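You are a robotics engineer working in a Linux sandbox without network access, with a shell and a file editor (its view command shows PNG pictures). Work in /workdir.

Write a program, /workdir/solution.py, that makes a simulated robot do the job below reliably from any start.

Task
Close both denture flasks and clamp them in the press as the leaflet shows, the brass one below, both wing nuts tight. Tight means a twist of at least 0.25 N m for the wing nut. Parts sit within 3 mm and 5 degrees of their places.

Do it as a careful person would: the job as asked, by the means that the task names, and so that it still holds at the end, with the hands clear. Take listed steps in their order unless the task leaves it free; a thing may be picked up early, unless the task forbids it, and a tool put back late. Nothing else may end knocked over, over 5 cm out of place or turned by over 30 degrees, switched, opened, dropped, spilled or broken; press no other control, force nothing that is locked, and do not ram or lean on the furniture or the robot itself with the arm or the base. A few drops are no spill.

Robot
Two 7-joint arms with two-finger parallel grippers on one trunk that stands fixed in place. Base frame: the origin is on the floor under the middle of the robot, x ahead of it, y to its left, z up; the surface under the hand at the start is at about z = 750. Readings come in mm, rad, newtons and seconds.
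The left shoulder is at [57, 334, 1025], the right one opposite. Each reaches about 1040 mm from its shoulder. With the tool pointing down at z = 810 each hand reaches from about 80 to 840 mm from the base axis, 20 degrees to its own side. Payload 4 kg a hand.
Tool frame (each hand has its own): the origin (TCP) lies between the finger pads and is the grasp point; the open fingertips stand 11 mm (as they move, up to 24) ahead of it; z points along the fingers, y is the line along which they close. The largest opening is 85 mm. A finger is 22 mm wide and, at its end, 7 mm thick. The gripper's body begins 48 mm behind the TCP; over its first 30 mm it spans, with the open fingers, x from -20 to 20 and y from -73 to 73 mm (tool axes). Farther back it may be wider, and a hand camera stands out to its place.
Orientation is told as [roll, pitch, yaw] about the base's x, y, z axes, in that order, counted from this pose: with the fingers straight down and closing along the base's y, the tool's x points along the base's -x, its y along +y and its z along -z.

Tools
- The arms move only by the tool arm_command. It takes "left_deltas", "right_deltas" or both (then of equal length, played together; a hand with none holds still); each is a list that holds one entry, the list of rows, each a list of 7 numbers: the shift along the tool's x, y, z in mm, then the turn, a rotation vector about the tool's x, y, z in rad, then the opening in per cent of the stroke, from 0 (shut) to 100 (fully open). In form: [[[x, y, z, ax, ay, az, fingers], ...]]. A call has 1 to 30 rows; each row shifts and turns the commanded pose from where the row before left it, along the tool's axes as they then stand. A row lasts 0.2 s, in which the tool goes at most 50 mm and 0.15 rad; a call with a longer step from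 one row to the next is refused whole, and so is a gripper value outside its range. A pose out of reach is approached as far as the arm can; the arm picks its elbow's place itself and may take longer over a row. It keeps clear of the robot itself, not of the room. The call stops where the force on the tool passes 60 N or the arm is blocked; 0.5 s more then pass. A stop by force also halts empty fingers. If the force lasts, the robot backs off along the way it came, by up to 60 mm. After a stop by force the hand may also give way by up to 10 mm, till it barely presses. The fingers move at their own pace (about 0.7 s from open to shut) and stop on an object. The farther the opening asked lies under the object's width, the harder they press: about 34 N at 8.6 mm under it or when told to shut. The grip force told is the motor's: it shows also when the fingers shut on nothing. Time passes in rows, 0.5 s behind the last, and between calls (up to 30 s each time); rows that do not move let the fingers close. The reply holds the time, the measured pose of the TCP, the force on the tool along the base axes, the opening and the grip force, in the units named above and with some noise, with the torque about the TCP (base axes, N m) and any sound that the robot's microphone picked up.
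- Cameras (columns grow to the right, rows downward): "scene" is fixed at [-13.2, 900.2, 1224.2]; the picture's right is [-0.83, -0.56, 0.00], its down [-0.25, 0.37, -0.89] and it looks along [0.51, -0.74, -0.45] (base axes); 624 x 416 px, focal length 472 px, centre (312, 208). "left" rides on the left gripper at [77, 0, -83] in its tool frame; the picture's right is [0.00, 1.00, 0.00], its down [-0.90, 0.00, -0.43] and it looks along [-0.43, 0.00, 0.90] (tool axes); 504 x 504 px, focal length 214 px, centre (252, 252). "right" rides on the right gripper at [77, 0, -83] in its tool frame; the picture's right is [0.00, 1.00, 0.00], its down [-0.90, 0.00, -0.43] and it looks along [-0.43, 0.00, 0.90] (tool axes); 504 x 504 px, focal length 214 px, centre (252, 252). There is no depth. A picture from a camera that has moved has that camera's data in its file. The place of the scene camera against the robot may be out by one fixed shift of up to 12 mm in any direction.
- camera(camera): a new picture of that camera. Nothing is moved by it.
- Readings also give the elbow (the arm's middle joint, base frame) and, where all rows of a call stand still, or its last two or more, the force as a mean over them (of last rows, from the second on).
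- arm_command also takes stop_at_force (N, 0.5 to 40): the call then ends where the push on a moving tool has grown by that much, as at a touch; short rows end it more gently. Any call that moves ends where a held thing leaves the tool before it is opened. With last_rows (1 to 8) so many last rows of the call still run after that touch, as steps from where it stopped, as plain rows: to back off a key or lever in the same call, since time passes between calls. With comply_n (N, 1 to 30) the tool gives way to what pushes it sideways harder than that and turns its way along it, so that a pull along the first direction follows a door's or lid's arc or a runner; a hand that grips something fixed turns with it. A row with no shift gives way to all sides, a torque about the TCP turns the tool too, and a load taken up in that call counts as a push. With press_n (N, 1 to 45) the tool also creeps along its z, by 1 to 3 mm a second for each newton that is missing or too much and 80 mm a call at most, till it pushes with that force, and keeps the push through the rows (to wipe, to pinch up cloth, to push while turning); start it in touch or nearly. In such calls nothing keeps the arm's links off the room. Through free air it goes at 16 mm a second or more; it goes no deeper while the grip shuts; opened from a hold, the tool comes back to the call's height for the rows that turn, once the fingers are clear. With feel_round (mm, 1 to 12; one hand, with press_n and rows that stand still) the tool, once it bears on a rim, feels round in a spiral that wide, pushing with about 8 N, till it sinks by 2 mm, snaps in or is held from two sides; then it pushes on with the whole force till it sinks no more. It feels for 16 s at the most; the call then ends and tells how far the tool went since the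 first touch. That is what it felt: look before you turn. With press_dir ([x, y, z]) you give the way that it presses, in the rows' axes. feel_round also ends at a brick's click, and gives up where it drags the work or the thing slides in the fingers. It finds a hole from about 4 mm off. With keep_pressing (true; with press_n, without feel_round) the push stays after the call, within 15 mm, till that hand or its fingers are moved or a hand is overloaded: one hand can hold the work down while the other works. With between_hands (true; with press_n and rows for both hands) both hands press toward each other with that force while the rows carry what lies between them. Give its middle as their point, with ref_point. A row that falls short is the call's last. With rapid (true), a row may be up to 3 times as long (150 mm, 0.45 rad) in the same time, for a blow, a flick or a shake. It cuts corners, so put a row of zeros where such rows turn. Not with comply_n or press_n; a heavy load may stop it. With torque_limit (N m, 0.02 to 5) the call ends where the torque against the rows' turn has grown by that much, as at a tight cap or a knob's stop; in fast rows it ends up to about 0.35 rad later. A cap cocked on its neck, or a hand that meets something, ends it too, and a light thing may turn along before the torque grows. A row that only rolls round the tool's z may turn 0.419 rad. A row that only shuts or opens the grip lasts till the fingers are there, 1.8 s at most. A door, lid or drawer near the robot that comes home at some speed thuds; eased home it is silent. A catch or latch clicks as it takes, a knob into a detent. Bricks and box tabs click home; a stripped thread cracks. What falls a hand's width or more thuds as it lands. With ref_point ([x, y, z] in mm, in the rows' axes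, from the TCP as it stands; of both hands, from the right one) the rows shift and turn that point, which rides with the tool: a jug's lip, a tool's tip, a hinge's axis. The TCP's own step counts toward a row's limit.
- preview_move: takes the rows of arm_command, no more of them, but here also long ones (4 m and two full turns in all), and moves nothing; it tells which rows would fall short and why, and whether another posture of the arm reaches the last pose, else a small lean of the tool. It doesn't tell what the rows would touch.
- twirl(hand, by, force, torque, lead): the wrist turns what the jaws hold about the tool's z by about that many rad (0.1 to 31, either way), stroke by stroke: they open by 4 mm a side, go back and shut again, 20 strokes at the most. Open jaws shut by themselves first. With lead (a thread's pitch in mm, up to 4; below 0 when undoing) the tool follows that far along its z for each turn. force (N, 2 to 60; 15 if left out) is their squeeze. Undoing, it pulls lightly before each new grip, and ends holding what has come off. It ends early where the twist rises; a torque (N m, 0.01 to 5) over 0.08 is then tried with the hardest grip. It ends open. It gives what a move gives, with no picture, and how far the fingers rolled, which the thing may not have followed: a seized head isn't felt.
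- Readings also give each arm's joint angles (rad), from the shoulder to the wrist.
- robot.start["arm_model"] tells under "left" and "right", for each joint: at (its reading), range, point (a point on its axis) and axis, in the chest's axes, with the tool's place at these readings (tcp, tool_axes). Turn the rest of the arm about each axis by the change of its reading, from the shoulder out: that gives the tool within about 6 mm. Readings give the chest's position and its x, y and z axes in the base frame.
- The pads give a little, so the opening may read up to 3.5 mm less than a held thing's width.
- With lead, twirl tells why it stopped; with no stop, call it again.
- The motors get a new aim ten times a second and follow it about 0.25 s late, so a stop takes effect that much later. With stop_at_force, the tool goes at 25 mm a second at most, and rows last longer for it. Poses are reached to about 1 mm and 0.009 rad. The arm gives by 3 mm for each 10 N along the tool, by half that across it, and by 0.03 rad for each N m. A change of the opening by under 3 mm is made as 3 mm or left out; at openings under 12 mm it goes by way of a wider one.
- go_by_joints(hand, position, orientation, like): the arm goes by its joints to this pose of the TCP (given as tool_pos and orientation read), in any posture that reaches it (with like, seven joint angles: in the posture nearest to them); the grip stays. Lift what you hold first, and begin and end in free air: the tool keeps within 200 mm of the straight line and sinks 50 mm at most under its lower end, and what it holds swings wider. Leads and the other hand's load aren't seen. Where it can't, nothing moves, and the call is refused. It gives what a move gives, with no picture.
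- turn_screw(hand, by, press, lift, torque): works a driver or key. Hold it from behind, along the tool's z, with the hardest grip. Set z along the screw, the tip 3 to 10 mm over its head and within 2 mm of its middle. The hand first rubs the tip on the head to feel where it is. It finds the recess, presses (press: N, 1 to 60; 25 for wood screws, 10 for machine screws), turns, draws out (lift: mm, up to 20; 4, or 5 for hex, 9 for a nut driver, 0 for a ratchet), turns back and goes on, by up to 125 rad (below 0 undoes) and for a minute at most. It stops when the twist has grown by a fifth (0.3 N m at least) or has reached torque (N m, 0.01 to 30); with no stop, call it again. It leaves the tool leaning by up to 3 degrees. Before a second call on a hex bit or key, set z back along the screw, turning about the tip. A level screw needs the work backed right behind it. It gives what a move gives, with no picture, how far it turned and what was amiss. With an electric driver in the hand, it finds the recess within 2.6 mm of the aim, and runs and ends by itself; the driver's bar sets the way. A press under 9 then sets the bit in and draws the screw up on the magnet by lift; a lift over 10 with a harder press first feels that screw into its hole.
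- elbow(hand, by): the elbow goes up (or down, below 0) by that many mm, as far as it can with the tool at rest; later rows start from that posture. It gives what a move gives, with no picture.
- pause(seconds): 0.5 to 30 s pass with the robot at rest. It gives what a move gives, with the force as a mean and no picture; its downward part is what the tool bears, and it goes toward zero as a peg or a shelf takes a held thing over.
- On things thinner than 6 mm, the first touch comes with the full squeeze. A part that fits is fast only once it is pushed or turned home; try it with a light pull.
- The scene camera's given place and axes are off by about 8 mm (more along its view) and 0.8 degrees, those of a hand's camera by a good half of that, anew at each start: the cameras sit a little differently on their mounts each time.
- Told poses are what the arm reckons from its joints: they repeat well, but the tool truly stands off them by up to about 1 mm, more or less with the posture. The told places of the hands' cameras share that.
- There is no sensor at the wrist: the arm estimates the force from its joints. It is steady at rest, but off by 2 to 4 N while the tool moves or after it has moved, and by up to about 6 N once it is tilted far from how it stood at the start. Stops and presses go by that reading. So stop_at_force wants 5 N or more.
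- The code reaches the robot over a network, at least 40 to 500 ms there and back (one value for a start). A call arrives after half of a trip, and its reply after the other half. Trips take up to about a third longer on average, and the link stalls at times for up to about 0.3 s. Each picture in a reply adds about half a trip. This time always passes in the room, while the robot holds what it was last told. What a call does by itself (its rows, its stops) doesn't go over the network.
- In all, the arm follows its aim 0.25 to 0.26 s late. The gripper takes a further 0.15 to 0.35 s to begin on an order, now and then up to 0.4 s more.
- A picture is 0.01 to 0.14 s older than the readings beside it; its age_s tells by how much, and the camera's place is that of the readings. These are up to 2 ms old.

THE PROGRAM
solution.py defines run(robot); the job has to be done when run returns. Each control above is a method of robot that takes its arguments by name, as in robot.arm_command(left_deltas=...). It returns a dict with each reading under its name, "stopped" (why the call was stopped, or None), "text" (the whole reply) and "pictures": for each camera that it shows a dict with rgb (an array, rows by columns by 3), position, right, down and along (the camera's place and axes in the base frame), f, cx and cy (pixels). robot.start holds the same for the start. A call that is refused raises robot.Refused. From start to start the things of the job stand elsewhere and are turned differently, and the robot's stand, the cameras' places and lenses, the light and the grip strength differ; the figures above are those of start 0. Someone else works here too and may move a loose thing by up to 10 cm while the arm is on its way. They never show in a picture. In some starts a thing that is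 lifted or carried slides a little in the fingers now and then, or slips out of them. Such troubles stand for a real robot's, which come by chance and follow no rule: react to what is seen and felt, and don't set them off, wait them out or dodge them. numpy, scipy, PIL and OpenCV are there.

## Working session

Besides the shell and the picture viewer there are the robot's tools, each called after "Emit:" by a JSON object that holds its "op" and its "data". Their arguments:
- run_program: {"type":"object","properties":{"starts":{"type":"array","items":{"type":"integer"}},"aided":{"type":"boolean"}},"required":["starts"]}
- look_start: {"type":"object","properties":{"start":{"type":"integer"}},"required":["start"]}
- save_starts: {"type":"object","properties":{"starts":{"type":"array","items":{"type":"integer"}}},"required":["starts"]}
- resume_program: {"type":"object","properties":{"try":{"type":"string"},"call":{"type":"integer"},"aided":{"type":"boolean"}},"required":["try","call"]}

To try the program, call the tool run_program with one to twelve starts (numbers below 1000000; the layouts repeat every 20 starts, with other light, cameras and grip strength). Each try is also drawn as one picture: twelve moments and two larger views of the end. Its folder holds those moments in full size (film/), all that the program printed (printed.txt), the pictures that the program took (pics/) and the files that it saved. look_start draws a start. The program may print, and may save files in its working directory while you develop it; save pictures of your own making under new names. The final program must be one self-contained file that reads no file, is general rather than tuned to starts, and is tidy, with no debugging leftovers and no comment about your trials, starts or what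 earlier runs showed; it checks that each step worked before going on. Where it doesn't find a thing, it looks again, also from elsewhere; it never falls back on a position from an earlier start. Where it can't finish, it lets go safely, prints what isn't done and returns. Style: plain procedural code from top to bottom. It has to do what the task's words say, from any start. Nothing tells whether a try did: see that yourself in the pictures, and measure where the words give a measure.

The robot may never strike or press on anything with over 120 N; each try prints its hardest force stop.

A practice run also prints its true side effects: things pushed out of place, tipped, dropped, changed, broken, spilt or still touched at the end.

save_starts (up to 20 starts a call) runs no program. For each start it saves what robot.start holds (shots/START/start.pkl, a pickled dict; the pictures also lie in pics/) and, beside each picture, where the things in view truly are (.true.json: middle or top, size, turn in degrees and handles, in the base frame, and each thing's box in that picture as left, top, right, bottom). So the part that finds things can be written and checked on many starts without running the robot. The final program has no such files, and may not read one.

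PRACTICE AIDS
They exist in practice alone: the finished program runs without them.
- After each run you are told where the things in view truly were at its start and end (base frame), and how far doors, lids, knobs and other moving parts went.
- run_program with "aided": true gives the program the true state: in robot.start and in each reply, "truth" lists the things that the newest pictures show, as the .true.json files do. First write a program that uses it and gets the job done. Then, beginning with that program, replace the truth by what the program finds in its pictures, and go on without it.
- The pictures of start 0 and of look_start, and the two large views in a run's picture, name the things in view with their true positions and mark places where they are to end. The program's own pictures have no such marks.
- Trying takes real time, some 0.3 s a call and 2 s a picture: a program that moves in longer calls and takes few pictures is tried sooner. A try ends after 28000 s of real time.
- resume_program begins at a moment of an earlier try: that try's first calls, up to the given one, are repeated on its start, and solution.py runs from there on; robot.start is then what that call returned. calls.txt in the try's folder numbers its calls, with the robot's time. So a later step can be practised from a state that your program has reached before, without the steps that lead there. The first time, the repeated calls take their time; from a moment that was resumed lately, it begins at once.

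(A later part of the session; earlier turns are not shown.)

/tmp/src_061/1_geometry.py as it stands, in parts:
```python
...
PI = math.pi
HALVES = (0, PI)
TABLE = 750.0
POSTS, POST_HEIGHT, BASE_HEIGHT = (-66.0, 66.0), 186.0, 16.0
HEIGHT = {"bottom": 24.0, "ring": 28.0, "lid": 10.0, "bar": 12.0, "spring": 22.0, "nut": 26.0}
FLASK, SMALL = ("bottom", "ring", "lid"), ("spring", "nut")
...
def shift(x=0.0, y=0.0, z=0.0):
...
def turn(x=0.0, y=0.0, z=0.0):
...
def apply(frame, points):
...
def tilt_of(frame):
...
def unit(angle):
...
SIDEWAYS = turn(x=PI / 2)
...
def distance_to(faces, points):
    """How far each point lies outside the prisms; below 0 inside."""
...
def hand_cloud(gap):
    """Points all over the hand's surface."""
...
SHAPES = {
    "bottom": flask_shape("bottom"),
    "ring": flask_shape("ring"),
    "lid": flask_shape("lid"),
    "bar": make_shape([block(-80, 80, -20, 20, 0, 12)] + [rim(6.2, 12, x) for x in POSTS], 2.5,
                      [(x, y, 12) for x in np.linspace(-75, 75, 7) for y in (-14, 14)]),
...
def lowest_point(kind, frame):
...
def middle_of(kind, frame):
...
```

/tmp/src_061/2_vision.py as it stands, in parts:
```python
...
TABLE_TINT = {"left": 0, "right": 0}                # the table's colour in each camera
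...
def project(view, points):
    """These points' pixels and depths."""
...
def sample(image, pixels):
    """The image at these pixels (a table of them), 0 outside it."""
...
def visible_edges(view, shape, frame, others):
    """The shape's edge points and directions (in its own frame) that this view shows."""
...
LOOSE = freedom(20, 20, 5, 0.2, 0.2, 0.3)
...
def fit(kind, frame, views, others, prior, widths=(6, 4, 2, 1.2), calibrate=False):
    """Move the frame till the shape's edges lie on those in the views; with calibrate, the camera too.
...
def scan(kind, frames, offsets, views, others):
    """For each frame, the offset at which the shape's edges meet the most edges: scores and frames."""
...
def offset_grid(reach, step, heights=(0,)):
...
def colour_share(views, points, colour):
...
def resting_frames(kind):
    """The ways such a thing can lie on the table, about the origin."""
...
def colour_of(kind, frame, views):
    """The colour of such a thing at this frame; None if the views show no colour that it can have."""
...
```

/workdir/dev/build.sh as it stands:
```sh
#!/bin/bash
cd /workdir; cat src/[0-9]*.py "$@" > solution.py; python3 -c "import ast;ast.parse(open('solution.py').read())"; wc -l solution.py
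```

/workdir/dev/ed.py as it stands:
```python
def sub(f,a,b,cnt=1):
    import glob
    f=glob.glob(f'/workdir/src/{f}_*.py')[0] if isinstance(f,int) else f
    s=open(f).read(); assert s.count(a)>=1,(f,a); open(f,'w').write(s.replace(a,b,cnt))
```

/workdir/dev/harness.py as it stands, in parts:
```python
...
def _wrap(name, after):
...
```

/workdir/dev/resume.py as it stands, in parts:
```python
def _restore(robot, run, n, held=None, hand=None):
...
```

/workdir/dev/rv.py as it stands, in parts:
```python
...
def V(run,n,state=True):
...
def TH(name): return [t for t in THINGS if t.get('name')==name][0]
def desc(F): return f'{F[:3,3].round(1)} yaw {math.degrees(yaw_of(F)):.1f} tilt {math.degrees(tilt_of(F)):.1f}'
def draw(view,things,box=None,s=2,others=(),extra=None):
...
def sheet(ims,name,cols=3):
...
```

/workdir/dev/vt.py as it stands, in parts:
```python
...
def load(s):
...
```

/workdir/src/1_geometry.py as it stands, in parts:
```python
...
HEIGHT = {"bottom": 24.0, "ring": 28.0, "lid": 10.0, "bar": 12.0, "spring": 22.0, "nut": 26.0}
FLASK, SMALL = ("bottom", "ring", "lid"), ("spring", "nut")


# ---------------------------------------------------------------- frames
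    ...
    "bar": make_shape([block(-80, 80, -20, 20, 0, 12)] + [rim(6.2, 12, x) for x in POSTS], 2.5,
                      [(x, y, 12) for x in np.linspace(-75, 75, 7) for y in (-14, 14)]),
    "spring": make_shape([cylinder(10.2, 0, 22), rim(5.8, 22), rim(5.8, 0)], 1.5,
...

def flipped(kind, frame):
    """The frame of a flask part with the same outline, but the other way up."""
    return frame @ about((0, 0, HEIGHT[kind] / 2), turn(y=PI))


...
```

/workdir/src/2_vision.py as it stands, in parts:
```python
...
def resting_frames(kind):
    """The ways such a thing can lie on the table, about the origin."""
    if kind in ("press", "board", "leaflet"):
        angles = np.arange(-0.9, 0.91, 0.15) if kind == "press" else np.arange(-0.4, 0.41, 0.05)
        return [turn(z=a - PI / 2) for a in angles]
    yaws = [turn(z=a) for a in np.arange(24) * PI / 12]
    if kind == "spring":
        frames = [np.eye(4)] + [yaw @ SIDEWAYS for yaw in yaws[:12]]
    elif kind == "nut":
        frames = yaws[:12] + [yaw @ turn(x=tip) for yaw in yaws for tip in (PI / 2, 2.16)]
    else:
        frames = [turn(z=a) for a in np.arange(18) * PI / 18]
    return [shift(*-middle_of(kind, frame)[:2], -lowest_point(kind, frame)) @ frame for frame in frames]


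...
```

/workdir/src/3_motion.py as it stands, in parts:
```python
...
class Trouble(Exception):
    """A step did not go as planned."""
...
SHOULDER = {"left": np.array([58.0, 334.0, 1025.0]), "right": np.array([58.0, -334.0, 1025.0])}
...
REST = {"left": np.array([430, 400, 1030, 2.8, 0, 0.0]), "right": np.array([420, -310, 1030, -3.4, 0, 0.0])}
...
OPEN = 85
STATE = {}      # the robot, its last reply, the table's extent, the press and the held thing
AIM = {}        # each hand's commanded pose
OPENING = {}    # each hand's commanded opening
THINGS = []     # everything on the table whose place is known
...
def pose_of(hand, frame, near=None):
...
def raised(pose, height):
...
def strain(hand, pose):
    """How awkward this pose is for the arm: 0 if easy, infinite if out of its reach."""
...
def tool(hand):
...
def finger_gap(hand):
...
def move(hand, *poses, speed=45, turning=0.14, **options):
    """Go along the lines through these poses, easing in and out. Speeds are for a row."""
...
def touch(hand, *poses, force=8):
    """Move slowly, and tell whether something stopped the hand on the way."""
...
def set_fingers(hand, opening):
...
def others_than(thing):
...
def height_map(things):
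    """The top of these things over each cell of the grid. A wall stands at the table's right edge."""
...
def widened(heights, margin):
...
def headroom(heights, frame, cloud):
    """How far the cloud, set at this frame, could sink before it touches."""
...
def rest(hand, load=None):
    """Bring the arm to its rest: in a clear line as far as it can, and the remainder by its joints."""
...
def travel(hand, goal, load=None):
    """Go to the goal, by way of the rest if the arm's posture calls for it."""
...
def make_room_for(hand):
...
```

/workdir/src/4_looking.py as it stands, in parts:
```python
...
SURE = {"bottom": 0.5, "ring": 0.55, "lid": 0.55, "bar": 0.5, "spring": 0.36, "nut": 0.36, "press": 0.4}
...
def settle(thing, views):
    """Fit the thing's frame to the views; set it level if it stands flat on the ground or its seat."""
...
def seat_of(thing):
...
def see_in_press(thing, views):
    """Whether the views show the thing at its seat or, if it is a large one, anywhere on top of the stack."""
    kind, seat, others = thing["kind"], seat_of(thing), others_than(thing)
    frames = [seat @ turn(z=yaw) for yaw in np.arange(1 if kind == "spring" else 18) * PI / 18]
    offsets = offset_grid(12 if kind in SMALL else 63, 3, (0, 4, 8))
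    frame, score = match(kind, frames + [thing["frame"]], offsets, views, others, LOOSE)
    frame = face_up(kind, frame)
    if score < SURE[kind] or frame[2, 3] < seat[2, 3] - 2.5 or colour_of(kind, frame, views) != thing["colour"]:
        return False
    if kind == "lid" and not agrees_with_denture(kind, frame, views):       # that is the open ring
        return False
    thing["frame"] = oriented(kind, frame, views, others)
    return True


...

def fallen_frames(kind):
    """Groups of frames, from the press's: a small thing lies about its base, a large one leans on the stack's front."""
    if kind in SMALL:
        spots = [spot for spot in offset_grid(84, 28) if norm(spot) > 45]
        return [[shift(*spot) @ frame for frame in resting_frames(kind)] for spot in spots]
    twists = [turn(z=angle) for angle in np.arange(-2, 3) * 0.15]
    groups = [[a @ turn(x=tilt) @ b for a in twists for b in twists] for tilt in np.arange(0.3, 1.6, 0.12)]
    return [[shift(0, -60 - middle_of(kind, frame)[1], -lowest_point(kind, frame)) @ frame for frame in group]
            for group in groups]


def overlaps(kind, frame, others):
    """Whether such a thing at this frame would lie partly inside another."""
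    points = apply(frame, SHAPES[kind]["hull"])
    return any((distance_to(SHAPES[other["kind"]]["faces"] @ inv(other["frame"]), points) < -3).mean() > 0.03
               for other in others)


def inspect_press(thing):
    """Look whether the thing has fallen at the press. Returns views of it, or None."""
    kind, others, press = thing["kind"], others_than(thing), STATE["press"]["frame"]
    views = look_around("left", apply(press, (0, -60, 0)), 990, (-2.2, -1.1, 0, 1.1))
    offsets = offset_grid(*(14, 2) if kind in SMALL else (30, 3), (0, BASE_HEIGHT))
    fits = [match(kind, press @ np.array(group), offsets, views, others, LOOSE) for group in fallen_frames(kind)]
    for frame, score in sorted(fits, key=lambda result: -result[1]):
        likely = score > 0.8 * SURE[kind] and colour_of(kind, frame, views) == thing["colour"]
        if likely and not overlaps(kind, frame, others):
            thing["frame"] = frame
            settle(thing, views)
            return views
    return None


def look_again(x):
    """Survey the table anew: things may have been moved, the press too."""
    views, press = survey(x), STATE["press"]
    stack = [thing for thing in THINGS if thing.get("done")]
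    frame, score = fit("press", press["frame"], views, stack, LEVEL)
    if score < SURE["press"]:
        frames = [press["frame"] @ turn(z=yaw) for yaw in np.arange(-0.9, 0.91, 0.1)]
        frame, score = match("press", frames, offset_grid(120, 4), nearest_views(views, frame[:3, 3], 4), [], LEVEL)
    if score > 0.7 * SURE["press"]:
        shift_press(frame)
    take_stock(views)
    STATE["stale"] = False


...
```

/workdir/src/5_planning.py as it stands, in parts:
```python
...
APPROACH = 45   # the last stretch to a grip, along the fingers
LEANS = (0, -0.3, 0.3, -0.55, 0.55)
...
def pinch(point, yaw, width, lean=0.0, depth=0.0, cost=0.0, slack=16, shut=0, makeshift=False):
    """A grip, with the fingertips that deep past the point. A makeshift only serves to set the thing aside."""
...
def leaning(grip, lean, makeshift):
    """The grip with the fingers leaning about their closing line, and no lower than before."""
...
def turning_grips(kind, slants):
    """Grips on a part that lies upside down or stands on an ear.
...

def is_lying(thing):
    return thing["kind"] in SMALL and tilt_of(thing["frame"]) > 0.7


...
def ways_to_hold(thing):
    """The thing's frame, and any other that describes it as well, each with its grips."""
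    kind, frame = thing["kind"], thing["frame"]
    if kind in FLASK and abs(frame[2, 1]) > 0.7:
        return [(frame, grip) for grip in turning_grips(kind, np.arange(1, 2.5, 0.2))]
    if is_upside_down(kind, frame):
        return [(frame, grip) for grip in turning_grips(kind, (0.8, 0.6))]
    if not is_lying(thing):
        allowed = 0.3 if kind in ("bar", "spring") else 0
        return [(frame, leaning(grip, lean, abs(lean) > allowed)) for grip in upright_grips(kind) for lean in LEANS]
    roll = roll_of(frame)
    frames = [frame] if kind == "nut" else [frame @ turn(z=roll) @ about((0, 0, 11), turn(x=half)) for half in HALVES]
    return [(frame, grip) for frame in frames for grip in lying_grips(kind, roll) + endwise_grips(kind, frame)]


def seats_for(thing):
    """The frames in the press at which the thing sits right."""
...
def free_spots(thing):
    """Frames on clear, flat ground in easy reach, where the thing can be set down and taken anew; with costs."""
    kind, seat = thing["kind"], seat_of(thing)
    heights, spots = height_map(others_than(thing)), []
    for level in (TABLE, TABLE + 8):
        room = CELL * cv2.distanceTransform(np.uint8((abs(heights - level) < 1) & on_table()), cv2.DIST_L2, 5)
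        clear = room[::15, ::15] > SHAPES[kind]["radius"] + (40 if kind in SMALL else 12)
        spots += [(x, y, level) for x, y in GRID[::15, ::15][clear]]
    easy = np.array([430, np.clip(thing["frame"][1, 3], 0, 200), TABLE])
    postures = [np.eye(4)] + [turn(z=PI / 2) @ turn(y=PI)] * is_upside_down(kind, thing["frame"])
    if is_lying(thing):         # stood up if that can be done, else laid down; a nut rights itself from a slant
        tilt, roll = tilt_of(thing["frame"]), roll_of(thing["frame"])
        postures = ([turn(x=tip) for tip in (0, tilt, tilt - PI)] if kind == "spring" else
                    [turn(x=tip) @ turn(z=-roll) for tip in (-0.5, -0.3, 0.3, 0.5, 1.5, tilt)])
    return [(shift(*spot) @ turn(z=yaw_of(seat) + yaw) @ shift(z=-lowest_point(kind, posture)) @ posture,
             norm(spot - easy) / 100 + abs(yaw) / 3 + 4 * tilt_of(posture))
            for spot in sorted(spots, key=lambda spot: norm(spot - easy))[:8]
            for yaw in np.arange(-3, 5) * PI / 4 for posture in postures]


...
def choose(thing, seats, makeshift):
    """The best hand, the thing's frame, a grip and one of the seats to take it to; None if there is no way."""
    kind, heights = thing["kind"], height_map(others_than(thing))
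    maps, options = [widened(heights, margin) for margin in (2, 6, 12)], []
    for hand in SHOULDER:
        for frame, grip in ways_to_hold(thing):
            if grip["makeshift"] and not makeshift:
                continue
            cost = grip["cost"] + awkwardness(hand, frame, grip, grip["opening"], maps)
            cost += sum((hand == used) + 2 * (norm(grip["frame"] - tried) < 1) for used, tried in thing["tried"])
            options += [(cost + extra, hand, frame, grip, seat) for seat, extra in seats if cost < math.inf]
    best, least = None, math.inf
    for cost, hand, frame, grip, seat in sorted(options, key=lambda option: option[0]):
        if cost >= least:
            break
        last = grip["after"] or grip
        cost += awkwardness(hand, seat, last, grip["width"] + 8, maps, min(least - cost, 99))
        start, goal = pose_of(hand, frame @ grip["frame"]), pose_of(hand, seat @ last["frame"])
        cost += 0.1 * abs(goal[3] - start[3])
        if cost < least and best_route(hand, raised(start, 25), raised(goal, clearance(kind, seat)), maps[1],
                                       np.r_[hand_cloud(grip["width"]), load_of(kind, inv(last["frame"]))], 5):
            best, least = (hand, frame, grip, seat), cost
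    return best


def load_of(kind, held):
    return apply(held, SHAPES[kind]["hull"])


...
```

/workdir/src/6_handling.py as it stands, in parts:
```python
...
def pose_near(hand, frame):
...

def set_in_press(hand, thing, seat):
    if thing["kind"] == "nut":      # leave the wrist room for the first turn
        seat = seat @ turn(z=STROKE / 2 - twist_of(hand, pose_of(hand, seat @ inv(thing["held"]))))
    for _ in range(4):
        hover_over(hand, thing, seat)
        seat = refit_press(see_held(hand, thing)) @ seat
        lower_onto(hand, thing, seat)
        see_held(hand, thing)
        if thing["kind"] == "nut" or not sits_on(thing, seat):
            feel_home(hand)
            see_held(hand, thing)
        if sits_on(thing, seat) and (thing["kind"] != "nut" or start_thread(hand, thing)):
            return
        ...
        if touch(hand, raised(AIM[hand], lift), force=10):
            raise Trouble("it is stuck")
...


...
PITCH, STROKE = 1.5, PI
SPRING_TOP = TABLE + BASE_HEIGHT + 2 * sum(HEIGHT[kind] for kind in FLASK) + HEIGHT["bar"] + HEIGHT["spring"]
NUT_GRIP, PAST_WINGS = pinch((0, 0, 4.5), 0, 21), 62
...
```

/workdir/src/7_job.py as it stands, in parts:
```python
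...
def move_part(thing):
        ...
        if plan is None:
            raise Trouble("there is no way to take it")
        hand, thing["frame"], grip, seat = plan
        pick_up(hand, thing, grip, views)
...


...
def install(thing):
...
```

```bash
cd /workdir && python3 - <<'E'
import glob
f=glob.glob('src/4_*.py')[0]; s=open(f).read()
a=s.index('def fallen_frames'); b=s.index('def look_again')
new='''def fallen_frames(kind):
    """Groups of frames, from the press's, in which such a thing may have come to rest at the press or on the stack."""
    if kind in SMALL:           # on the lid or the bar, and round the base
        spots = ([spot + (0, 0, STACK_TOP - 2) for spot in offset_grid(42, 28)]
                 + [spot for spot in offset_grid(84, 28) if norm(spot) > 45])
        return [[shift(*spot) @ frame for frame in resting_frames(kind)] for spot in spots]
    spins = (0, PI / 2) if kind == "bar" else (0, -0.7, 0.7, PI / 2)
    leans = [grounded(kind, turn(x=tilt) @ turn(z=spin)) for tilt in np.arange(0.3, 1.6, 0.14) for spin in spins]
    spots = [(0, -75, 0)] + [(0, 0, STACK_TOP)] * (kind == "bar")
    return [[turn(z=side) @ shift(*spot) @ frame for frame in leans] for spot in spots
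            for side in np.arange(36) * PI / 18]


def overlaps(kind, frame, others):
    """Whether such a thing at this frame would lie partly inside another."""
    points = apply(frame, SHAPES[kind]["hull"])
    return any((distance_to(SHAPES[other["kind"]]["faces"] @ inv(other["frame"]), points) < -3).mean() > 0.03
               for other in others)


def inspect_press(thing):
    """Look whether the thing has fallen at the press. Returns views of it, or None."""
    kind, others, press = thing["kind"], others_than(thing), STATE["press"]["frame"]
    views = look_around("left", apply(press, (0, -60, 0)), 990, (-2.2, -1.1, 0, 1.1))
    offsets = offset_grid(*(14, 2) if kind in SMALL else (36, 4), (0, BASE_HEIGHT))
    scans = [result for group in fallen_frames(kind)
             for result in scan(kind, press @ np.array(group), offsets, views, others)[:4]]
    frames = [frame for _, frame in sorted(scans, key=lambda result: -result[0]) if not overlaps(kind, frame, others)]
    fits = [match(kind, [frame], np.zeros((1, 3)), views, others, LOOSE) for frame in frames[:60]]
    for frame, score in sorted(fits, key=lambda result: -result[1]):
        likely = score > 0.8 * SURE[kind] and colour_of(kind, frame, views) == thing["colour"]
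        if likely and not overlaps(kind, frame, others):
            thing["frame"] = frame
            settle(thing, views)
            return views
    return None


'''
open(f,'w').write(s[:a]+new+s[b:])
exec(open('dev/ed.py').read())
sub(1,'''def flipped(kind, frame):''','''def grounded(kind, frame):
    """The frame, shifted so that the thing's middle is over the origin and its lowest point level with it."""
    return shift(*-middle_of(kind, frame)[:2], -lowest_point(kind, frame)) @ frame


def flipped(kind, frame):''')
sub(2,'''    return [shift(*-middle_of(kind, frame)[:2], -lowest_point(kind, frame)) @ frame for frame in frames]''','''    return [grounded(kind, frame) for frame in frames]''')
sub(1,'''FLASK, SMALL = ("bottom", "ring", "lid"), ("spring", "nut")
''','''FLASK, SMALL = ("bottom", "ring", "lid"), ("spring", "nut")
STACK_TOP = BASE_HEIGHT + 2 * sum(HEIGHT[kind] for kind in FLASK)
''')
sub(6,'''SPRING_TOP = TABLE + BASE_HEIGHT + 2 * sum(HEIGHT[kind] for kind in FLASK) + HEIGHT["bar"] + HEIGHT["spring"]''','''SPRING_TOP = TABLE + STACK_TOP + HEIGHT["bar"] + HEIGHT["spring"]''')
E
cat > dev/t_press.py <<'E'
exec(open('/workdir/dev/rv.py').read())
CASES=[('060_start150',55,'brass lid'),('060_start153',120,'bar'),('060_start151',112,'bar'),('060_start152',76,'alloy bottom'),('060_start157',81,'alloy ring'),('053_start115',12,'brass ring'),('054_start112',12,'alloy ring'),('055_start116',12,'second spring'),('060_start154',116,'first spring'),('060_start156',147,'first nut'),('060_start155',147,'second spring'),('060_start154',160,'second spring')]
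_m=match
for k in map(int,sys.argv[1:]):
    run,n,name=CASES[k]; vs=[V(run,i) for i in range(n-3,n+1)]; t=TH(name); t['frame']=None
    look_around=lambda *a: vs; sc=[]
    def match(*a,**kw):
        r=_m(*a,**kw); sc.append(round(float(r[1]),2)); return r
    t0=time.process_time(); r=inspect_press(t)
    tr=[(q['centre'],q['tilt']) for v in vs[-1:] for q in v['truth'] if q['name'].split()[-1]==t['kind'] and (t['kind'] not in FLASK or q['name'][:5]==name[:5])]
    print(run,name,bool(r),r and (middle_of(t['kind'],t['frame']).round(0),desc(t['frame'])),'best',max(sc),'at',int(np.argmax(sc)),sorted(sc)[::-1][:6],'cpu',round(time.process_time()-t0),'truth',tr,flush=True)
    if r: sheet([draw(v,[(t['kind'],t['frame'])],s=1,others=others_than(t)) for v in vs],f'p{k}',4); pickle.dump(t['frame'],open(f'/tmp/p{k}.pkl','wb'))
E
export OMP_NUM_THREADS=1; (timeout 560 python3 dev/t_press.py 0 2 4 7 8 > /tmp/o1 2>&1 &  timeout 560 python3 dev/t_press.py 1 3 5 6 9 > /tmp/o2 2>&1; wait); cat /tmp/o1 /tmp/o2
```

```text
060_start150 brass lid False None best 0.51 at 13 [0.51, 0.47, 0.47, 0.4, 0.39, 0.39] cpu 72 truth [([466.0, 139.0, 807.0], 68)]
060_start151 bar False None best 0.51 at 6 [0.51, 0.49, 0.49, 0.48, 0.48, 0.48] cpu 95 truth [([255.0, 170.0, 756.0], 0)]
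060_start157 alloy ring True (array([394., 131., 822.]), '[407.4 129.4 819. ] yaw -96.2 tilt 77.6') best 0.59 at 25 [0.59, 0.59, 0.59, 0.51, 0.48, 0.46] cpu 149 truth [([389.0, 131.0, 822.0], 77)]
055_start116 second spring True (array([428.,  46., 777.]), '[428.1  45.8 766. ] yaw -84.4 tilt 0.0') best 0.79 at 17 [0.79, 0.77, 0.75, 0.69, 0.49, 0.44] cpu 15 truth [([500.0, 173.0, 913.0], 0), ([428.0, 45.0, 777.0], 0)]
060_start154 first spring False None best 0.64 at 3 [0.64, 0.55, 0.52, 0.52, 0.5, 0.5] cpu 15 truth [([605.0, 170.0, 761.0], 0), ([369.0, 503.0, 760.0], 90)]
060_start153 bar True (array([565.,  79., 909.]), '[559.1  79.5 907.1] yaw 88.5 tilt 71.1') best 0.82 at 7 [0.82, 0.8, 0.8, 0.8, 0.61, 0.48] cpu 103 truth [([570.0, 87.0, 910.0], 90)]
060_start152 alloy bottom True (array([410.,  52., 811.]), '[420.6  52.7 806.1] yaw -85.7 tilt 65.3') best 0.68 at 3 [0.68, 0.68, 0.68, 0.68, 0.52, 0.51] cpu 103 truth [([403.0, 51.0, 815.0], 65)]
053_start115 brass ring True (array([543.,  30., 795.]), '[551.2  28.6 783.9] yaw -103.4 tilt 34.4') best 0.67 at 0 [0.67, 0.67, 0.67, 0.67, 0.57, 0.57] cpu 129 truth [([542.0, 30.0, 799.0], 34)]
054_start112 alloy ring True (array([428.,  59., 822.]), '[441.4  59.4 818.7] yaw -92.9 tilt 75.4') best 0.58 at 20 [0.58, 0.58, 0.58, 0.5, 0.5, 0.49] cpu 150 truth [([424.0, 60.0, 823.0], 74)]
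```

```bash
cd /workdir && cat > /tmp/c6.py <<'E'
exec(open('/workdir/dev/rv.py').read())
vs=[V('060_start150',i) for i in range(52,56)]
print([q for q in vs[-1]['truth'] if 'brass flask lid' in q['name']], desc(STATE['press']['frame']))
a=np.hstack([v['rgb'] for v in vs]).astype(np.uint8)[:400]
b=cv2.imread('/workdir/view/p1.png')[:400,:,::-1]
cv2.imwrite('/workdir/view/a.png',np.vstack([a,b])[...,::-1])
E
python3 /tmp/c6.py
```

```text
[{'name': 'brass flask lid', 'centre': [466.0, 139.0, 807.0], 'size': [88.0, 124.0, 16.0], 'yaw': -140.0, 'tilt': 68, 'foot_top_z': [734.0, 880.0]}] [483.1  50.8 750. ] yaw -91.6 tilt 0.0
```

View /workdir/view/a.png

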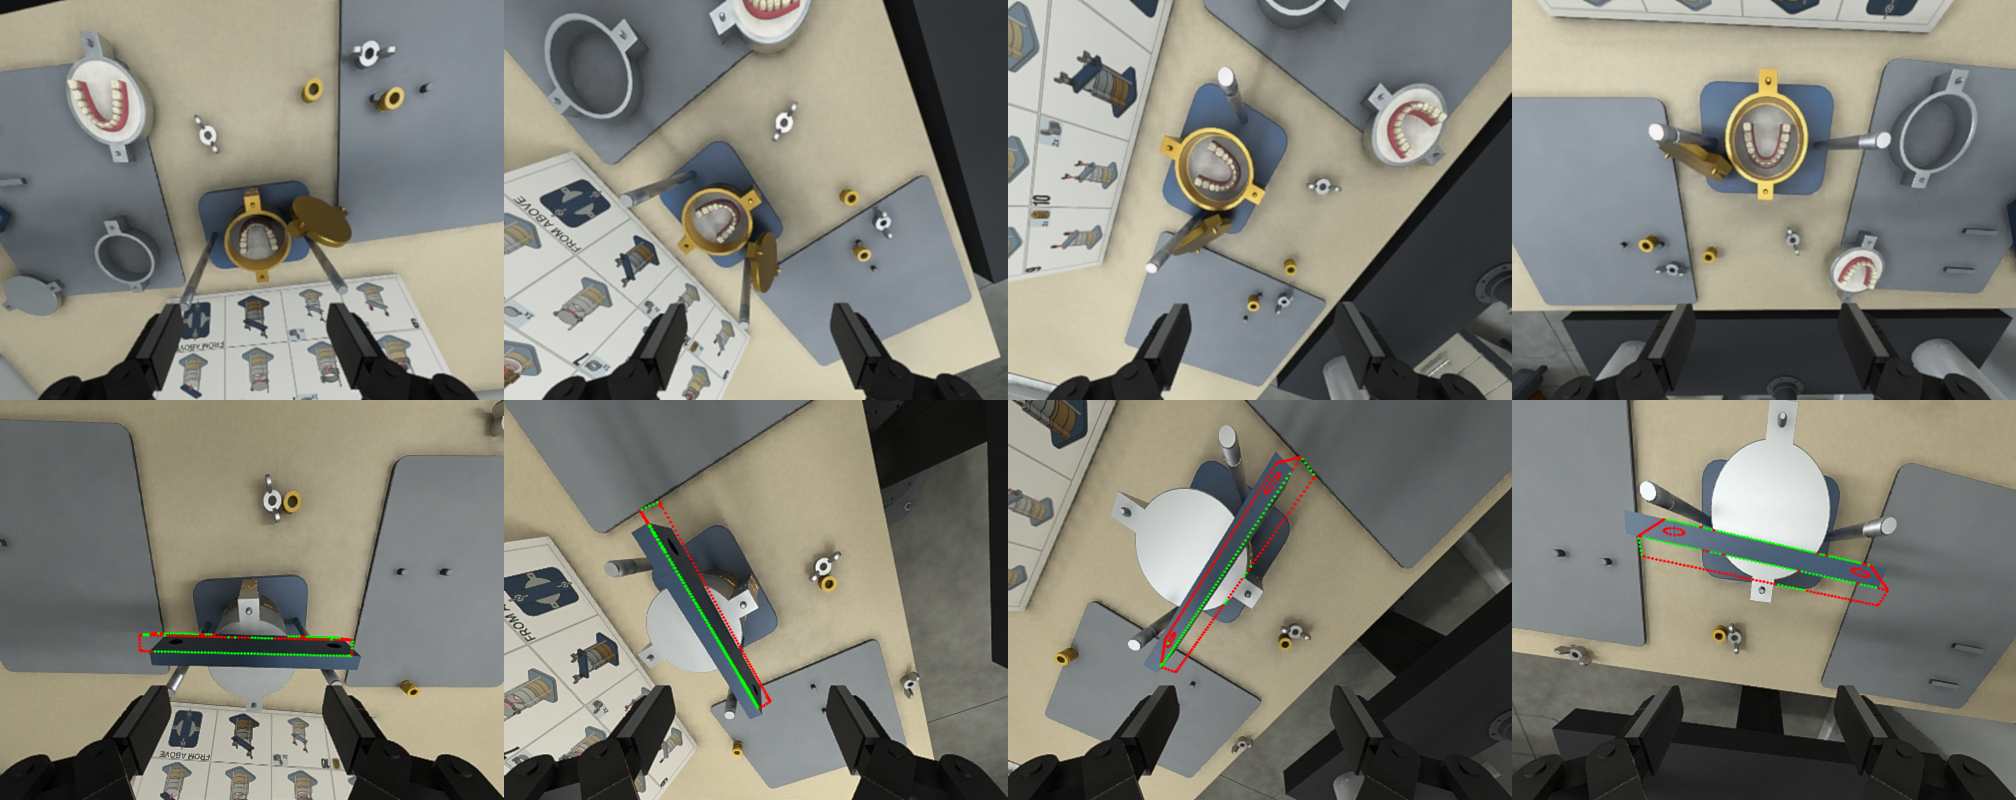

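```bash
cd /workdir && python3 - <<'E'
exec(open('dev/ed.py').read())
sub(4,"else (36, 4), (0, BASE_HEIGHT))","else (48, 4), (0, BASE_HEIGHT))")
sub(4,"offsets, views, others)[:4]]","offsets, views[::3], others)[:4]]")
sub(4,"likely = score > 0.8 * SURE[kind] and","likely = score > (0.3 if kind in SMALL else 0.55) and")
sub('dev/t_press.py',"r=_m(*a,**kw); sc.append(round(float(r[1]),2)); return r","""r=_m(*a,**kw); sc.append(round(float(r[1]),2))
        if r[1]>.55 and sc.count(sc[-1])==1: print('   ',sc[-1],middle_of(a[0],r[0]).round(0),desc(r[0]),colour_of(a[0],r[0],vs),[o.get('name',o['kind']) for o in a[4] if overlaps(a[0],r[0],[o])])
        return r""")
E
export OMP_NUM_THREADS=1; (timeout 560 python3 dev/t_press.py 0 2 4 8 9 > /tmp/o1 2>&1 &  timeout 560 python3 dev/t_press.py 1 3 6 7 10 > /tmp/o2 2>&1; wait); cat /tmp/o1 /tmp/o2
```

```text
    0.65 [483.  51. 815.] [483.3  51.7 810.1] yaw 89.0 tilt 4.5 brass []
    0.61 [485.  51. 810.] [484.9  51.  804.7] yaw -91.4 tilt 2.5 brass []
    0.66 [482.  51. 810.] [482.1  50.7 805.1] yaw 88.8 tilt 4.0 brass []
    0.56 [484.  51. 801.] [485.6  51.5 796. ] yaw -88.2 tilt 16.9 brass ['brass bottom', 'brass ring']
    0.67 [483.  51. 796.] [480.8  51.1 791.8] yaw 90.2 tilt 21.8 brass ['brass bottom']
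    0.62 [486.  51. 798.] [487.8  51.9 793.1] yaw -86.8 tilt 21.8 brass ['brass bottom']
    0.71 [484.  51. 815.] [483.9  51.  810. ] yaw 88.7 tilt 3.3 brass []
060_start150 brass lid True (array([483.,  51., 816.]), '[482.9  50.9 810.8] yaw 88.7 tilt 2.0') best 0.71 at 60 [0.71, 0.67, 0.66, 0.65, 0.62, 0.61] cpu 55 truth [([466.0, 139.0, 807.0], 68)]
060_start151 bar False None best 0.49 at 18 [0.49, 0.49, 0.46, 0.42, 0.41, 0.4] cpu 72 truth [([255.0, 170.0, 756.0], 0)]
    0.59 [394. 131. 822.] [407.4 129.5 818.9] yaw -96.2 tilt 77.6 grey []
060_start157 alloy ring True (array([394., 131., 822.]), '[407.4 129.4 819. ] yaw -96.2 tilt 77.6') best 0.59 at 34 [0.59, 0.59, 0.51, 0.51, 0.46, 0.45] cpu 112 truth [([389.0, 131.0, 822.0], 77)]
060_start154 first spring False None best 0.54 at 32 [0.54, 0.48, 0.47, 0.47, 0.47, 0.47] cpu 18 truth [([605.0, 170.0, 761.0], 0), ([369.0, 503.0, 760.0], 90)]
060_start156 first nut False None best 0.4 at 29 [0.4, 0.4, 0.37, 0.37, 0.32, 0.31] cpu 60 truth [([293.0, 292.0, 10.0], 90), ([370.0, 171.0, 763.0], 0)]
060_start153 bar False None best 0.46 at 12 [0.46, 0.46, 0.4, 0.4, 0.4, 0.4] cpu 73 truth [([570.0, 87.0, 910.0], 90)]
    0.68 [410.  52. 811.] [420.7  52.7 806.1] yaw -85.7 tilt 65.4 grey []
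060_start152 alloy bottom True (array([410.,  52., 811.]), '[420.6  52.7 806.1] yaw -85.7 tilt 65.3') best 0.68 at 5 [0.68, 0.68, 0.68, 0.68, 0.55, 0.52] cpu 81 truth [([403.0, 51.0, 815.0], 65)]
    0.58 [428.  59. 822.] [441.4  59.4 818.7] yaw -92.8 tilt 75.4 grey []
054_start112 alloy ring True (array([428.,  59., 822.]), '[441.4  59.4 818.7] yaw -92.9 tilt 75.4') best 0.58 at 33 [0.58, 0.58, 0.58, 0.49, 0.49, 0.48] cpu 113 truth [([424.0, 60.0, 823.0], 74)]
    0.69 [412. 154. 755.] [411.8 155.9 743.9] yaw -84.9 tilt 8.9 None []
    0.75 [428.  44. 777.] [428.1  42.3 766.2] yaw -97.3 tilt 9.9 brass []
    0.77 [428.  44. 777.] [428.2  42.2 766.2] yaw -98.0 tilt 10.1 brass []
    0.76 [428.  46. 777.] [427.9  46.2 765.5] yaw -111.3 tilt 0.8 brass []
055_start116 second spring True (array([428.,  46., 777.]), '[428.1  45.8 766. ] yaw -88.6 tilt 0.0') best 0.77 at 3 [0.77, 0.76, 0.75, 0.69, 0.53, 0.49] cpu 12 truth [([500.0, 173.0, 913.0], 0), ([428.0, 45.0, 777.0], 0)]
060_start155 second spring False None best 0.47 at 54 [0.47, 0.44, 0.41, 0.4, 0.39, 0.39] cpu 11 truth [([596.0, 86.0, 913.0], 180), ([400.0, 137.0, 761.0], 180)]
```

```bash
cd /workdir && python3 - <<'E'
exec(open('dev/ed.py').read())
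sub(4,'''def inspect_press(thing):''','''def unexplained(view, things):
    """The view without the edges that these things account for."""
    free = np.ones(view["size"][::-1], np.uint8)
    for thing in things:
        points = visible_edges(view, SHAPES[thing["kind"]], thing["frame"], things)[0]
        for pixel in project(view, apply(thing["frame"], points))[0].round().astype(int).tolist():
            cv2.circle(free, pixel, 3, 0, -1)
    return dict(view, edges=view["edges"] * free)


def inspect_press(thing):''')
sub(4,'''    scans = [result for group''','''    bare = [unexplained(view, others) for view in views]
    scans = [result for group''')
sub(4,"offsets, views[::3], others)[:4]]","offsets, bare, others)[:4]]")
sub(4,"np.zeros((1, 3)), views, others, LOOSE) for frame in frames[:60]]","np.zeros((1, 3)), views, others, LOOSE) for frame in frames[:40]]")
E
export OMP_NUM_THREADS=1; (timeout 560 python3 dev/t_press.py 0 4 7 > /tmp/o1 2>&1 &  timeout 560 python3 dev/t_press.py 1 2 8 > /tmp/o2 2>&1; wait); cat /tmp/o1 /tmp/o2
```

```text
060_start150 brass lid False None best 0.54 at 6 [0.54, 0.54, 0.54, 0.54, 0.51, 0.5] cpu 124 truth [([466.0, 139.0, 807.0], 68)]
    0.59 [394. 131. 822.] [407.4 129.4 819. ] yaw -96.2 tilt 77.6 grey []
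060_start157 alloy ring True (array([394., 131., 822.]), '[407.4 129.4 819. ] yaw -96.2 tilt 77.6') best 0.59 at 1 [0.59, 0.59, 0.51, 0.48, 0.46, 0.46] cpu 194 truth [([389.0, 131.0, 822.0], 77)]
    0.77 [428.  44. 777.] [428.2  42.2 766.4] yaw -98.8 tilt 10.2 brass []
055_start116 second spring True (array([428.,  46., 777.]), '[428.1  45.8 766. ] yaw -88.6 tilt 0.0') best 0.77 at 0 [0.77, 0.77, 0.53, 0.37, 0.33, 0.31] cpu 15 truth [([500.0, 173.0, 913.0], 0), ([428.0, 45.0, 777.0], 0)]
    0.55 [569.  49. 910.] [563.5  49.5 909.5] yaw 88.5 tilt 89.0 None []
    0.8 [570.  86. 910.] [564.4  86.1 909.7] yaw 88.5 tilt 88.9 None []
    0.82 [570.  86. 910.] [564.4  86.1 909.7] yaw 88.5 tilt 89.0 None []
060_start153 bar False None best 0.82 at 36 [0.82, 0.8, 0.55, 0.55, 0.51, 0.42] cpu 145 truth [([570.0, 87.0, 910.0], 90)]
060_start151 bar False None best 0.46 at 21 [0.46, 0.46, 0.42, 0.38, 0.36, 0.31] cpu 131 truth [([255.0, 170.0, 756.0], 0)]
060_start154 first spring False None best 0.5 at 2 [0.5, 0.44, 0.44, 0.38, 0.34, 0.33] cpu 15 truth [([605.0, 170.0, 761.0], 0), ([369.0, 503.0, 760.0], 90)]
```

```bash
cd /workdir && cat > /tmp/c7.py <<'E'
exec(open('/workdir/dev/rv.py').read())
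vs=[V('060_start153',i) for i in range(117,121)]; t=TH('bar'); t['frame']=None
F=shift(564.4,86.1,909.7)@turn(z=math.radians(88.5))@turn(x=PI/2); F,s=fit('bar',F,vs,others_than(t),LOOSE); print(s,desc(F))
for z in (12,6):
  P=apply(F,[(x,y,z) for x in np.linspace(-75,75,7) for y in (-14,14)])
  for v in vs:
    tt=sample(v['tint'],project(v,P[None])[0])[0]-TABLE_TINT[v['hand']]; print(z,colour_share([v],P,'blue').round(2),(tt[:,0]+tt[:,1])[:6])
vs=[V('060_start150',i) for i in range(52,56)]; t=TH('brass lid'); t['frame']=None
fr=[turn(z=a)@turn(x=1.19)@turn(z=s) for a in np.arange(36)*PI/18 for s in (0,.4,-.4)]
fr=[shift(466,139,807)@shift(*-middle_of('lid',f))@f for f in fr]
F,s=match('lid',fr,offset_grid(4,2,(-3,0,3)),vs,others_than(t),LOOSE); print(s,desc(F),colour_of('lid',F,vs),overlaps('lid',F,others_than(t)),lowest_point('lid',F),F[:3,:3])
t['frame']=F; print(settle(t,vs)); pickle.dump(t['frame'],open('/tmp/p0.pkl','wb')); t['tried']=[]
p=choose(t,free_spots(t),True); print(p and (p[0],p[2]['width'],bool(p[2]['after']),pose_of(p[0],p[1]@p[2]['frame']),desc(p[3])))
E
python3 /tmp/c7.py
```

```text
0.8160386936796497 [564.4  86.1 909.7] yaw 88.5 tilt 89.0
12 0.79 [-0.41 -0.7  -0.43 -0.7  -0.51 -0.69]
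12 1.0 [-0.58 -0.67 -0.63 -0.69 -0.64 -0.68]
12 0.79 [-0.62 -0.5  -0.62 -0.59 -0.61 -0.44]
12 0.14 [-0.42 -0.53 -0.54 -0.36 -0.42 -0.38]
6 0.86 [-0.75 -0.69 -0.4  -0.72 -0.46 -0.68]
6 0.64 [-0.35 -0.66 -0.4  -0.68 -0.45 -0.7 ]
6 1.0 [-0.62 -0.64 -0.61 -0.62 -0.6  -0.61]
6 1.0 [-0.7  -0.72 -0.68 -0.69 -0.67 -0.68]
0.40666742452770704 [472.2 134.3 804.6] yaw -118.4 tilt 69.2 brass False 746.2000162986441 [[-0.47  0.37 -0.8 ]
 [-0.87 -0.06  0.48]
 [ 0.13  0.93  0.35]]
0.5393649546041444
('right', 18, False, array([446.15, 107.73, 850.93,  -1.27,  -0.62,  -1.03]), '[430. 260. 758.] yaw 178.4 tilt 0.0')
```

```bash
cd /workdir && python3 - <<'E'
exec(open('dev/ed.py').read())
sub(1,"[(x, y, 12) for x in np.linspace(-75, 75, 7) for y in (-14, 14)]),","[(x, y, 7) for x in np.linspace(-72, 72, 7) for y in (-12, 12)]),")
sub(4,'''        likely = score > (0.3 if kind in SMALL else 0.55) and colour_of(kind, frame, views) == thing["colour"]
        if likely and not overlaps(kind, frame, others):''','''        likely = score > 0.3 if kind in SMALL else score > 0.5 and tilt_of(frame) > 0.2
        if likely and colour_of(kind, frame, views) == thing["colour"] and not overlaps(kind, frame, others):''')
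sub(4,'''    offsets = offset_grid(12 if kind in SMALL else 63, 3, (0, 4, 8))
''','''    frames += [shift(z=POST_HEIGHT - STACK_TOP) @ frame for frame in frames if kind == "bar"]      # on the posts' tops
    offsets = offset_grid(12 if kind in SMALL else 63, 3, (0, 4, 8))
''')
# the bar on its edge
sub(5,'''def is_lying(thing):''','''def is_on_edge(thing):
    """Whether a flask part stands on an ear, or the bar on its narrow side."""
    return thing["kind"] not in SMALL and abs(thing["frame"][2, 1]) > 0.7


def is_lying(thing):''')
sub(5,'''    if kind in FLASK and abs(frame[2, 1]) > 0.7:
        return [(frame, grip) for grip in turning_grips(kind, np.arange(1, 2.5, 0.2))]
''','''    if is_on_edge(thing) and kind == "bar":
        grips = [leaning(pinch((0, -6, z), half, 12), lean, True) for z in (2, 8) for half in HALVES for lean in LEANS]
        return [(frame @ turn(z=PI * (frame[2, 1] < 0)), dict(grip, frame=inv(SIDEWAYS) @ grip["frame"]))
                for grip in grips]
    if is_on_edge(thing):
        return [(frame, grip) for grip in turning_grips(kind, np.arange(1, 2.5, 0.2))]
''')
sub(5,'''    if is_lying(thing):         # stood up''','''    if is_on_edge(thing) and kind == "bar":     # from this slant it sinks flat
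        postures = [turn(x=0.95)]
    if is_lying(thing):         # stood up''')
# the push
sub(5,'''def load_of(kind, held):''','''def choose_push(thing):
    """The best hand to push the thing out of a corner with shut fingers, its frame behind the thing, and the way."""
    kind, frame, others, cloud = thing["kind"], thing["frame"], others_than(thing), hand_cloud(0)
    hull, middle = apply(frame, SHAPES[kind]["hull"]), middle_of(kind, frame)
    around, everything = widened(height_map(others), 2), widened(height_map(others + [thing]), 2)
    options = []
    for heading in np.c_[unit(np.arange(16) * PI / 8), np.zeros(16)]:
        steps, end = [shift(*heading * length) for length in (10, 30, 50, 70)], (middle + 70 * heading)[:2]
        near_edge = min(*(end - STATE["table"][0]), *(STATE["table"][1] - end)) < SHAPES[kind]["radius"] + 30
        if near_edge or any(overlaps(kind, step @ frame, others) for step in steps):
            continue
        behind = middle - heading * (((middle - hull) @ heading).max() + 16)
        gain = norm(end - STATE["press"]["frame"][:2, 3]) / 20
        for yaw, lean in itertools.product(np.arange(8) * PI / 4, (0, 0.3, 0.55)):
            start = pinch(behind, yaw, 0, lean)["frame"]
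            rise = 2 - min(headroom(everything, start, cloud), *(headroom(around, s @ start, cloud) for s in steps))
            start = shift(z=max(rise, -8)) @ start
            for hand in SHOULDER if middle[2] + rise < hull[:, 2].max() - 6 else ():
                poses = [raised(pose_of(hand, start), APPROACH), pose_of(hand, steps[-1] @ start)]
                cost = sum(strain(hand, pose) for pose in poses) + 2 * lean + max(rise, 0) / 2 - gain
                options += [(cost, hand, start, steps[-1])] * (cost < math.inf)
    if not options:
        raise Trouble("there is no way to take it")
    return min(options, key=lambda option: option[0])[1:]


def load_of(kind, held):''')
sub(6,'''def set_in_press(hand, thing, seat):''','''def push_clear(thing):
    """Push a thing that no grip reaches out into the open."""
    hand, start, way = choose_push(thing)
    make_room_for(hand)
    set_fingers(hand, 0)
    travel(hand, raised(pose_of(hand, start), APPROACH))
    STATE.update(busy=hand, opening=0)
    if touch(hand, pose_near(hand, start)):
        raise Trouble("the fingers met something")
    touch(hand, pose_near(hand, way @ start), force=10)
    thing["frame"] = way @ thing["frame"]
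    move(hand, raised(AIM[hand], APPROACH), speed=15)
    STATE["busy"] = None


def set_in_press(hand, thing, seat):''')
sub(7,'''            raise Trouble("there is no way to take it")
''','''            return push_clear(thing)
''')
E
cat > /tmp/c8.py <<'E'
exec(open('/workdir/dev/rv.py').read())
vs=[V('060_start153',i) for i in range(117,121)]; t=TH('bar'); t['tried']=[]
for F in (shift(564.4,86.1,909.7)@turn(z=math.radians(88.5))@turn(x=PI/2), shift(564.4,86.1,909.7)@turn(z=math.radians(88.5))@turn(x=PI/2)@turn(z=PI)):
    t['frame']=F; print(colour_of('bar',F,vs),choose(t,seats_for(t),False))
    p=choose(t,free_spots(t),True); print(p and (p[0],p[2]['width'],pose_of(p[0],p[1]@p[2]['frame']),desc(p[3]),pose_of(p[0],p[3]@p[2]['frame'])))
def pp(t):
    t0=time.process_time()
    try: h,s,w=choose_push(t); print('push',h,middle_of(t['kind'],t['frame']),pose_of(h,s),'tip',apply(s,(0,0,24)),w[:2,3],desc(STATE['press']['frame']),time.process_time()-t0)
    except Trouble as e: print(e)
pp(t)
V('060_start150',55); t=TH('brass lid'); t['frame']=pickle.load(open('/tmp/p0.pkl','rb')); pp(t)
n=len(glob.glob('/workdir/runs/060_start157/v*.pkl'))
import subprocess; print(subprocess.getoutput("grep 'no way' /workdir/runs/060_start157/log.txt | head -2"))
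vs=[V('062_start160',i) for i in (14,15)]; t=TH('brass bottom'); see_in_press(t,vs); settle(t,vs); pp(t); t['tried']=[]
for seats,m in ((seats_for(t),False),(free_spots(t),True)):
    p=choose(t,seats,m); print(p and (p[0],p[2]['width'],p[2]['opening'],pose_of(p[0],p[1]@p[2]['frame']),desc(p[3]),pose_of(p[0],p[3]@p[2]['frame'])))
E
python3 /tmp/c8.py
```

```text
blue None
('left', 12, array([570.4 ,  85.94, 936.12,   1.54,   0.  ,   0.  ]), '[610.  410.  774.3] yaw -177.3 tilt 54.4', array([610.5 , 399.52, 799.25,   3.19,   0.62,   0.03]))
blue None
('left', 12, array([570.4 ,  85.94, 936.12,   1.54,  -0.  ,   0.  ]), '[610.  410.  774.3] yaw -177.3 tilt 54.4', array([610.5 , 399.52, 799.25,   3.19,   0.62,   0.03]))Traceback (most recent call last):
  File "/tmp/c8.py", line 10, in <module>
    pp(t)
    ~~^^^
  File "/tmp/c8.py", line 8, in pp
    try: h,s,w=choose_push(t); print('push',h,middle_of(t['kind'],t['frame']),pose_of(h,s),'tip',apply(s,(0,0,24)),w[:2,3],desc(STATE['press']['frame']),time.process_time()-t0)
               ~~~~~~~~~~~^^^
  File "/workdir/src/5_planning.py", line 215, in choose_push
    options += [(cost, hand, start, steps[-1])] * (cost < math.inf)
               ~~~~~~~~~~~~~~~~~~~~~~~~~~~~~~~~~^~~~~~~~~~~~~~~~~~~
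TypeError: can't multiply sequence by non-int of type 'numpy.bool'
```

```bash
cd /workdir && python3 - <<'E'
exec(open('dev/ed.py').read())
sub(5,'''                options += [(cost, hand, start, steps[-1])] * (cost < math.inf)
    if not options:
        raise Trouble("there is no way to take it")
    return min(options, key=lambda option: option[0])[1:]
''','''                if cost < least:
                    best, least = (hand, start, steps[-1]), cost
    return best
''')
sub(5,'''    options = []
    for heading in''','''    best, least = None, math.inf
    for heading in''')
sub(6,'''    hand, start, way = choose_push(thing)
''','''    plan = choose_push(thing)
    if plan is None:
        raise Trouble("there is no way to take it")
    hand, start, way = plan
''')
E
sed -i 's/except Trouble as e/except TypeError as e/' /tmp/c8.py; python3 /tmp/c8.py
```

```text
blue None
('left', 12, array([570.4 ,  85.94, 936.12,   1.54,   0.  ,   0.  ]), '[610.  410.  774.3] yaw -177.3 tilt 54.4', array([610.5 , 399.52, 799.25,   3.19,   0.62,   0.03]))
blue None
('left', 12, array([570.4 ,  85.94, 936.12,   1.54,  -0.  ,   0.  ]), '[610.  410.  774.3] yaw -177.3 tilt 54.4', array([610.5 , 399.52, 799.25,   3.19,   0.62,   0.03]))
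push left [570.4   85.94 909.7 ] [594.49  85.94 925.84   0.79   0.     0.  ] tip [594.49  85.94 901.84] [-70.   0.] [592.   83.4 750. ] yaw -87.3 tilt 0.0 1.6184094699999996
push right [468.42 137.45 805.12] [417.07 103.94 823.1   -3.93  -0.39  -0.39] tip [425.94  95.07 802.64] [49.5 49.5] [483.1  50.8 750. ] yaw -91.6 tilt 0.0 1.3467545430000003
[1838] TROUBLE there is no way to take it v216 ['_run_code', '<module>', 'run', 'install', 'attempt', 'move_part']
[1895] TROUBLE there is no way to take it v225 ['_run_code', '<module>', 'run', 'install', 'attempt', 'move_part']
push left [428.49  98.96 781.59] [498.63 128.01 799.3    2.36   0.     0.  ] tip [498.63 128.01 775.3 ] [-64.67 -26.79] [454.6 115.7 750. ] yaw -90.0 tilt 0.0 1.4923256799999987
None
('left', 18, 34, array([367.07, 100.3 , 806.96,   3.07,   0.07,  -0.25]), '[ 430. -100.  758.] yaw -90.0 tilt 0.0', array([367.31, -99.95, 792.09,   3.14,  -0.  ,  -0.3 ]))
```

```bash
cd /workdir && cat dev/resume.py; for r in 150:315 153:886 157:1838; do echo ${r}; awk -v t=${r#*:} '$2>t-12 && $2<t+12' runs/060_start${r%:*}/calls.txt | tr '\n' ';'; echo; done; tail -30 runs/060_start157/log.txt | head -3 | cut -c1-150; grep -n "DROP" runs/060_start157/log.txt | tail -2 | cut -c1-150; awk '$2>700 && $2<745' runs/061_start166/calls.txt | tr '\n' ';'
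```

```text
def _restore(robot, run, n, held=None, hand=None):
    d = _pk.load(open(f"/workdir/runs/{run}/v{n:03d}.pkl", "rb"))
    MOUNT.update(d["mount"]); TABLE_TINT.update(d["tint"]); THINGS[:] = d["things"]; AIM.update(d["aim"]); OPENING.update(d["opening"])
    for t in THINGS: t["tried"] = []; t["troubles"] = min(t.get("troubles", 0), 1)
    STATE.update(robot=robot, reply=robot.start, table=d["table"], press=THINGS[0], held=None, stale=False, busy=hand)
    if held: STATE["held"] = [t for t in THINGS if t.get("name") == held][0]
    _H["truth"] = d["truth"]; _H["score"] = _H["mscore"] = 0
def _st(hand, label=""):
    look(hand); r = STATE["reply"]
    ts = [(t["name"].split()[-1][:3], t["centre"], t["yaw"], t["tilt"]) for t in _H["truth"] if t["name"] in ("flask press", "pressure bar") or "nut" in t["name"] and t["centre"][2] > 850]
    _log(label, "tcp", np.array(r[hand + "_tool_pos"]), f"yaw{AIM[hand][3]:.2f}", "F", r[hand + "_wrist_force"], "Mz", r[hand + "_moment"][2], "gap", r[hand + "_finger_gap"], *ts)
150:315
119 304.8 s arm_command;120 306.0 s arm_command;121 309.7 s arm_command;122 311.5 s arm_command;123 311.6 s camera;124 314.9 s arm_command;125 314.9 s camera;126 316.2 s arm_command;127 318.1 s arm_command;128 322.5 s arm_command;129 323.9 s arm_command;130 323.9 s camera;131 326.4 s arm_command;132 326.5 s camera;
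153:886
326 875.9 s arm_command;327 877.7 s arm_command;328 879.7 s arm_command;329 880.0 s camera;330 886.5 s arm_command;331 886.8 s camera;332 888.3 s arm_command;333 890.7 s arm_command;334 895.2 s arm_command;335 897.0 s go_by_joints;
157:1838
724 1828.6 s arm_command;725 1829.7 s go_by_joints;726 1833.4 s arm_command;727 1833.5 s camera;728 1837.5 s arm_command;729 1837.7 s camera;730 1845.5 s arm_command;731 1845.6 s camera;732 1848.3 s arm_command;733 1848.5 s camera;
[1904] inspect == second nut v227 ok s0.49 m0.50 err[0.9 1.2 0.5] y-1 t91/90 
[1904] choose none 
[1904] choose none 
245:[1440] DROP first nut [265. 368. 819.] rel [-201. -245.   69.] ([320.0, 405.0, 768.0], 90)
280:[1735] DROP second nut [308.  84. 818.] rel [  67. -141.   68.] ([309.0, 83.0, 763.0], 0)
275 710.8 s arm_command;276 711.0 s camera;277 717.3 s arm_command;278 718.2 s arm_command;279 719.1 s arm_command;280 720.9 s arm_command;281 721.8 s arm_command;282 722.7 s arm_command;283 724.0 s arm_command;284 726.1 s arm_command;285 729.8 s arm_command;286 731.5 s arm_command;287 731.6 s camera;288 734.6 s arm_command;289 734.8 s camera;290 737.8 s arm_command;291 738.0 s camera;292 744.6 s arm_command;293 744.8 s camera;
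```

```bash
cd /workdir && cat > dev/rcase.py <<'E'

_CASES = {323.9: ("060_start150", 44, "brass lid"), 886.8: ("060_start153", 111, "bar"), 1837.7: ("060_start157", 216, "second nut"), 153.5: ("062_start160", 15, "brass bottom")}
def run(robot):
    key = min(_CASES, key=lambda k: abs(k - robot.start["time_s"])); r, n, name = _CASES[key]
    _restore(robot, r, n)
    for hand in REST: AIM[hand] = pose_of(hand, tool(hand)); OPENING[hand] = min(round(finger_gap(hand)), OPEN)
    for t in THINGS: t["troubled_at_seat"] = False
    t = [t for t in THINGS if t.get("name") == name][0]; t["troubles"] = 1
    if t["frame"] is None: t["frame"] = seat_of(t)
    try: install(t)
    except (Trouble, NotFound) as e: print("Stopped", e)
    for hand in REST: rest(hand)
E
cat >> dev/harness.py <<'E'
_wrap("choose_push", lambda r, t: "none" if r is None else f"{r[0]} {pose_of(r[0], r[1])} way{r[2][:2, 3]}")
E
dev/build.sh dev/harness.py dev/resume.py dev/rcase.py
```

```text
1982 solution.py
```

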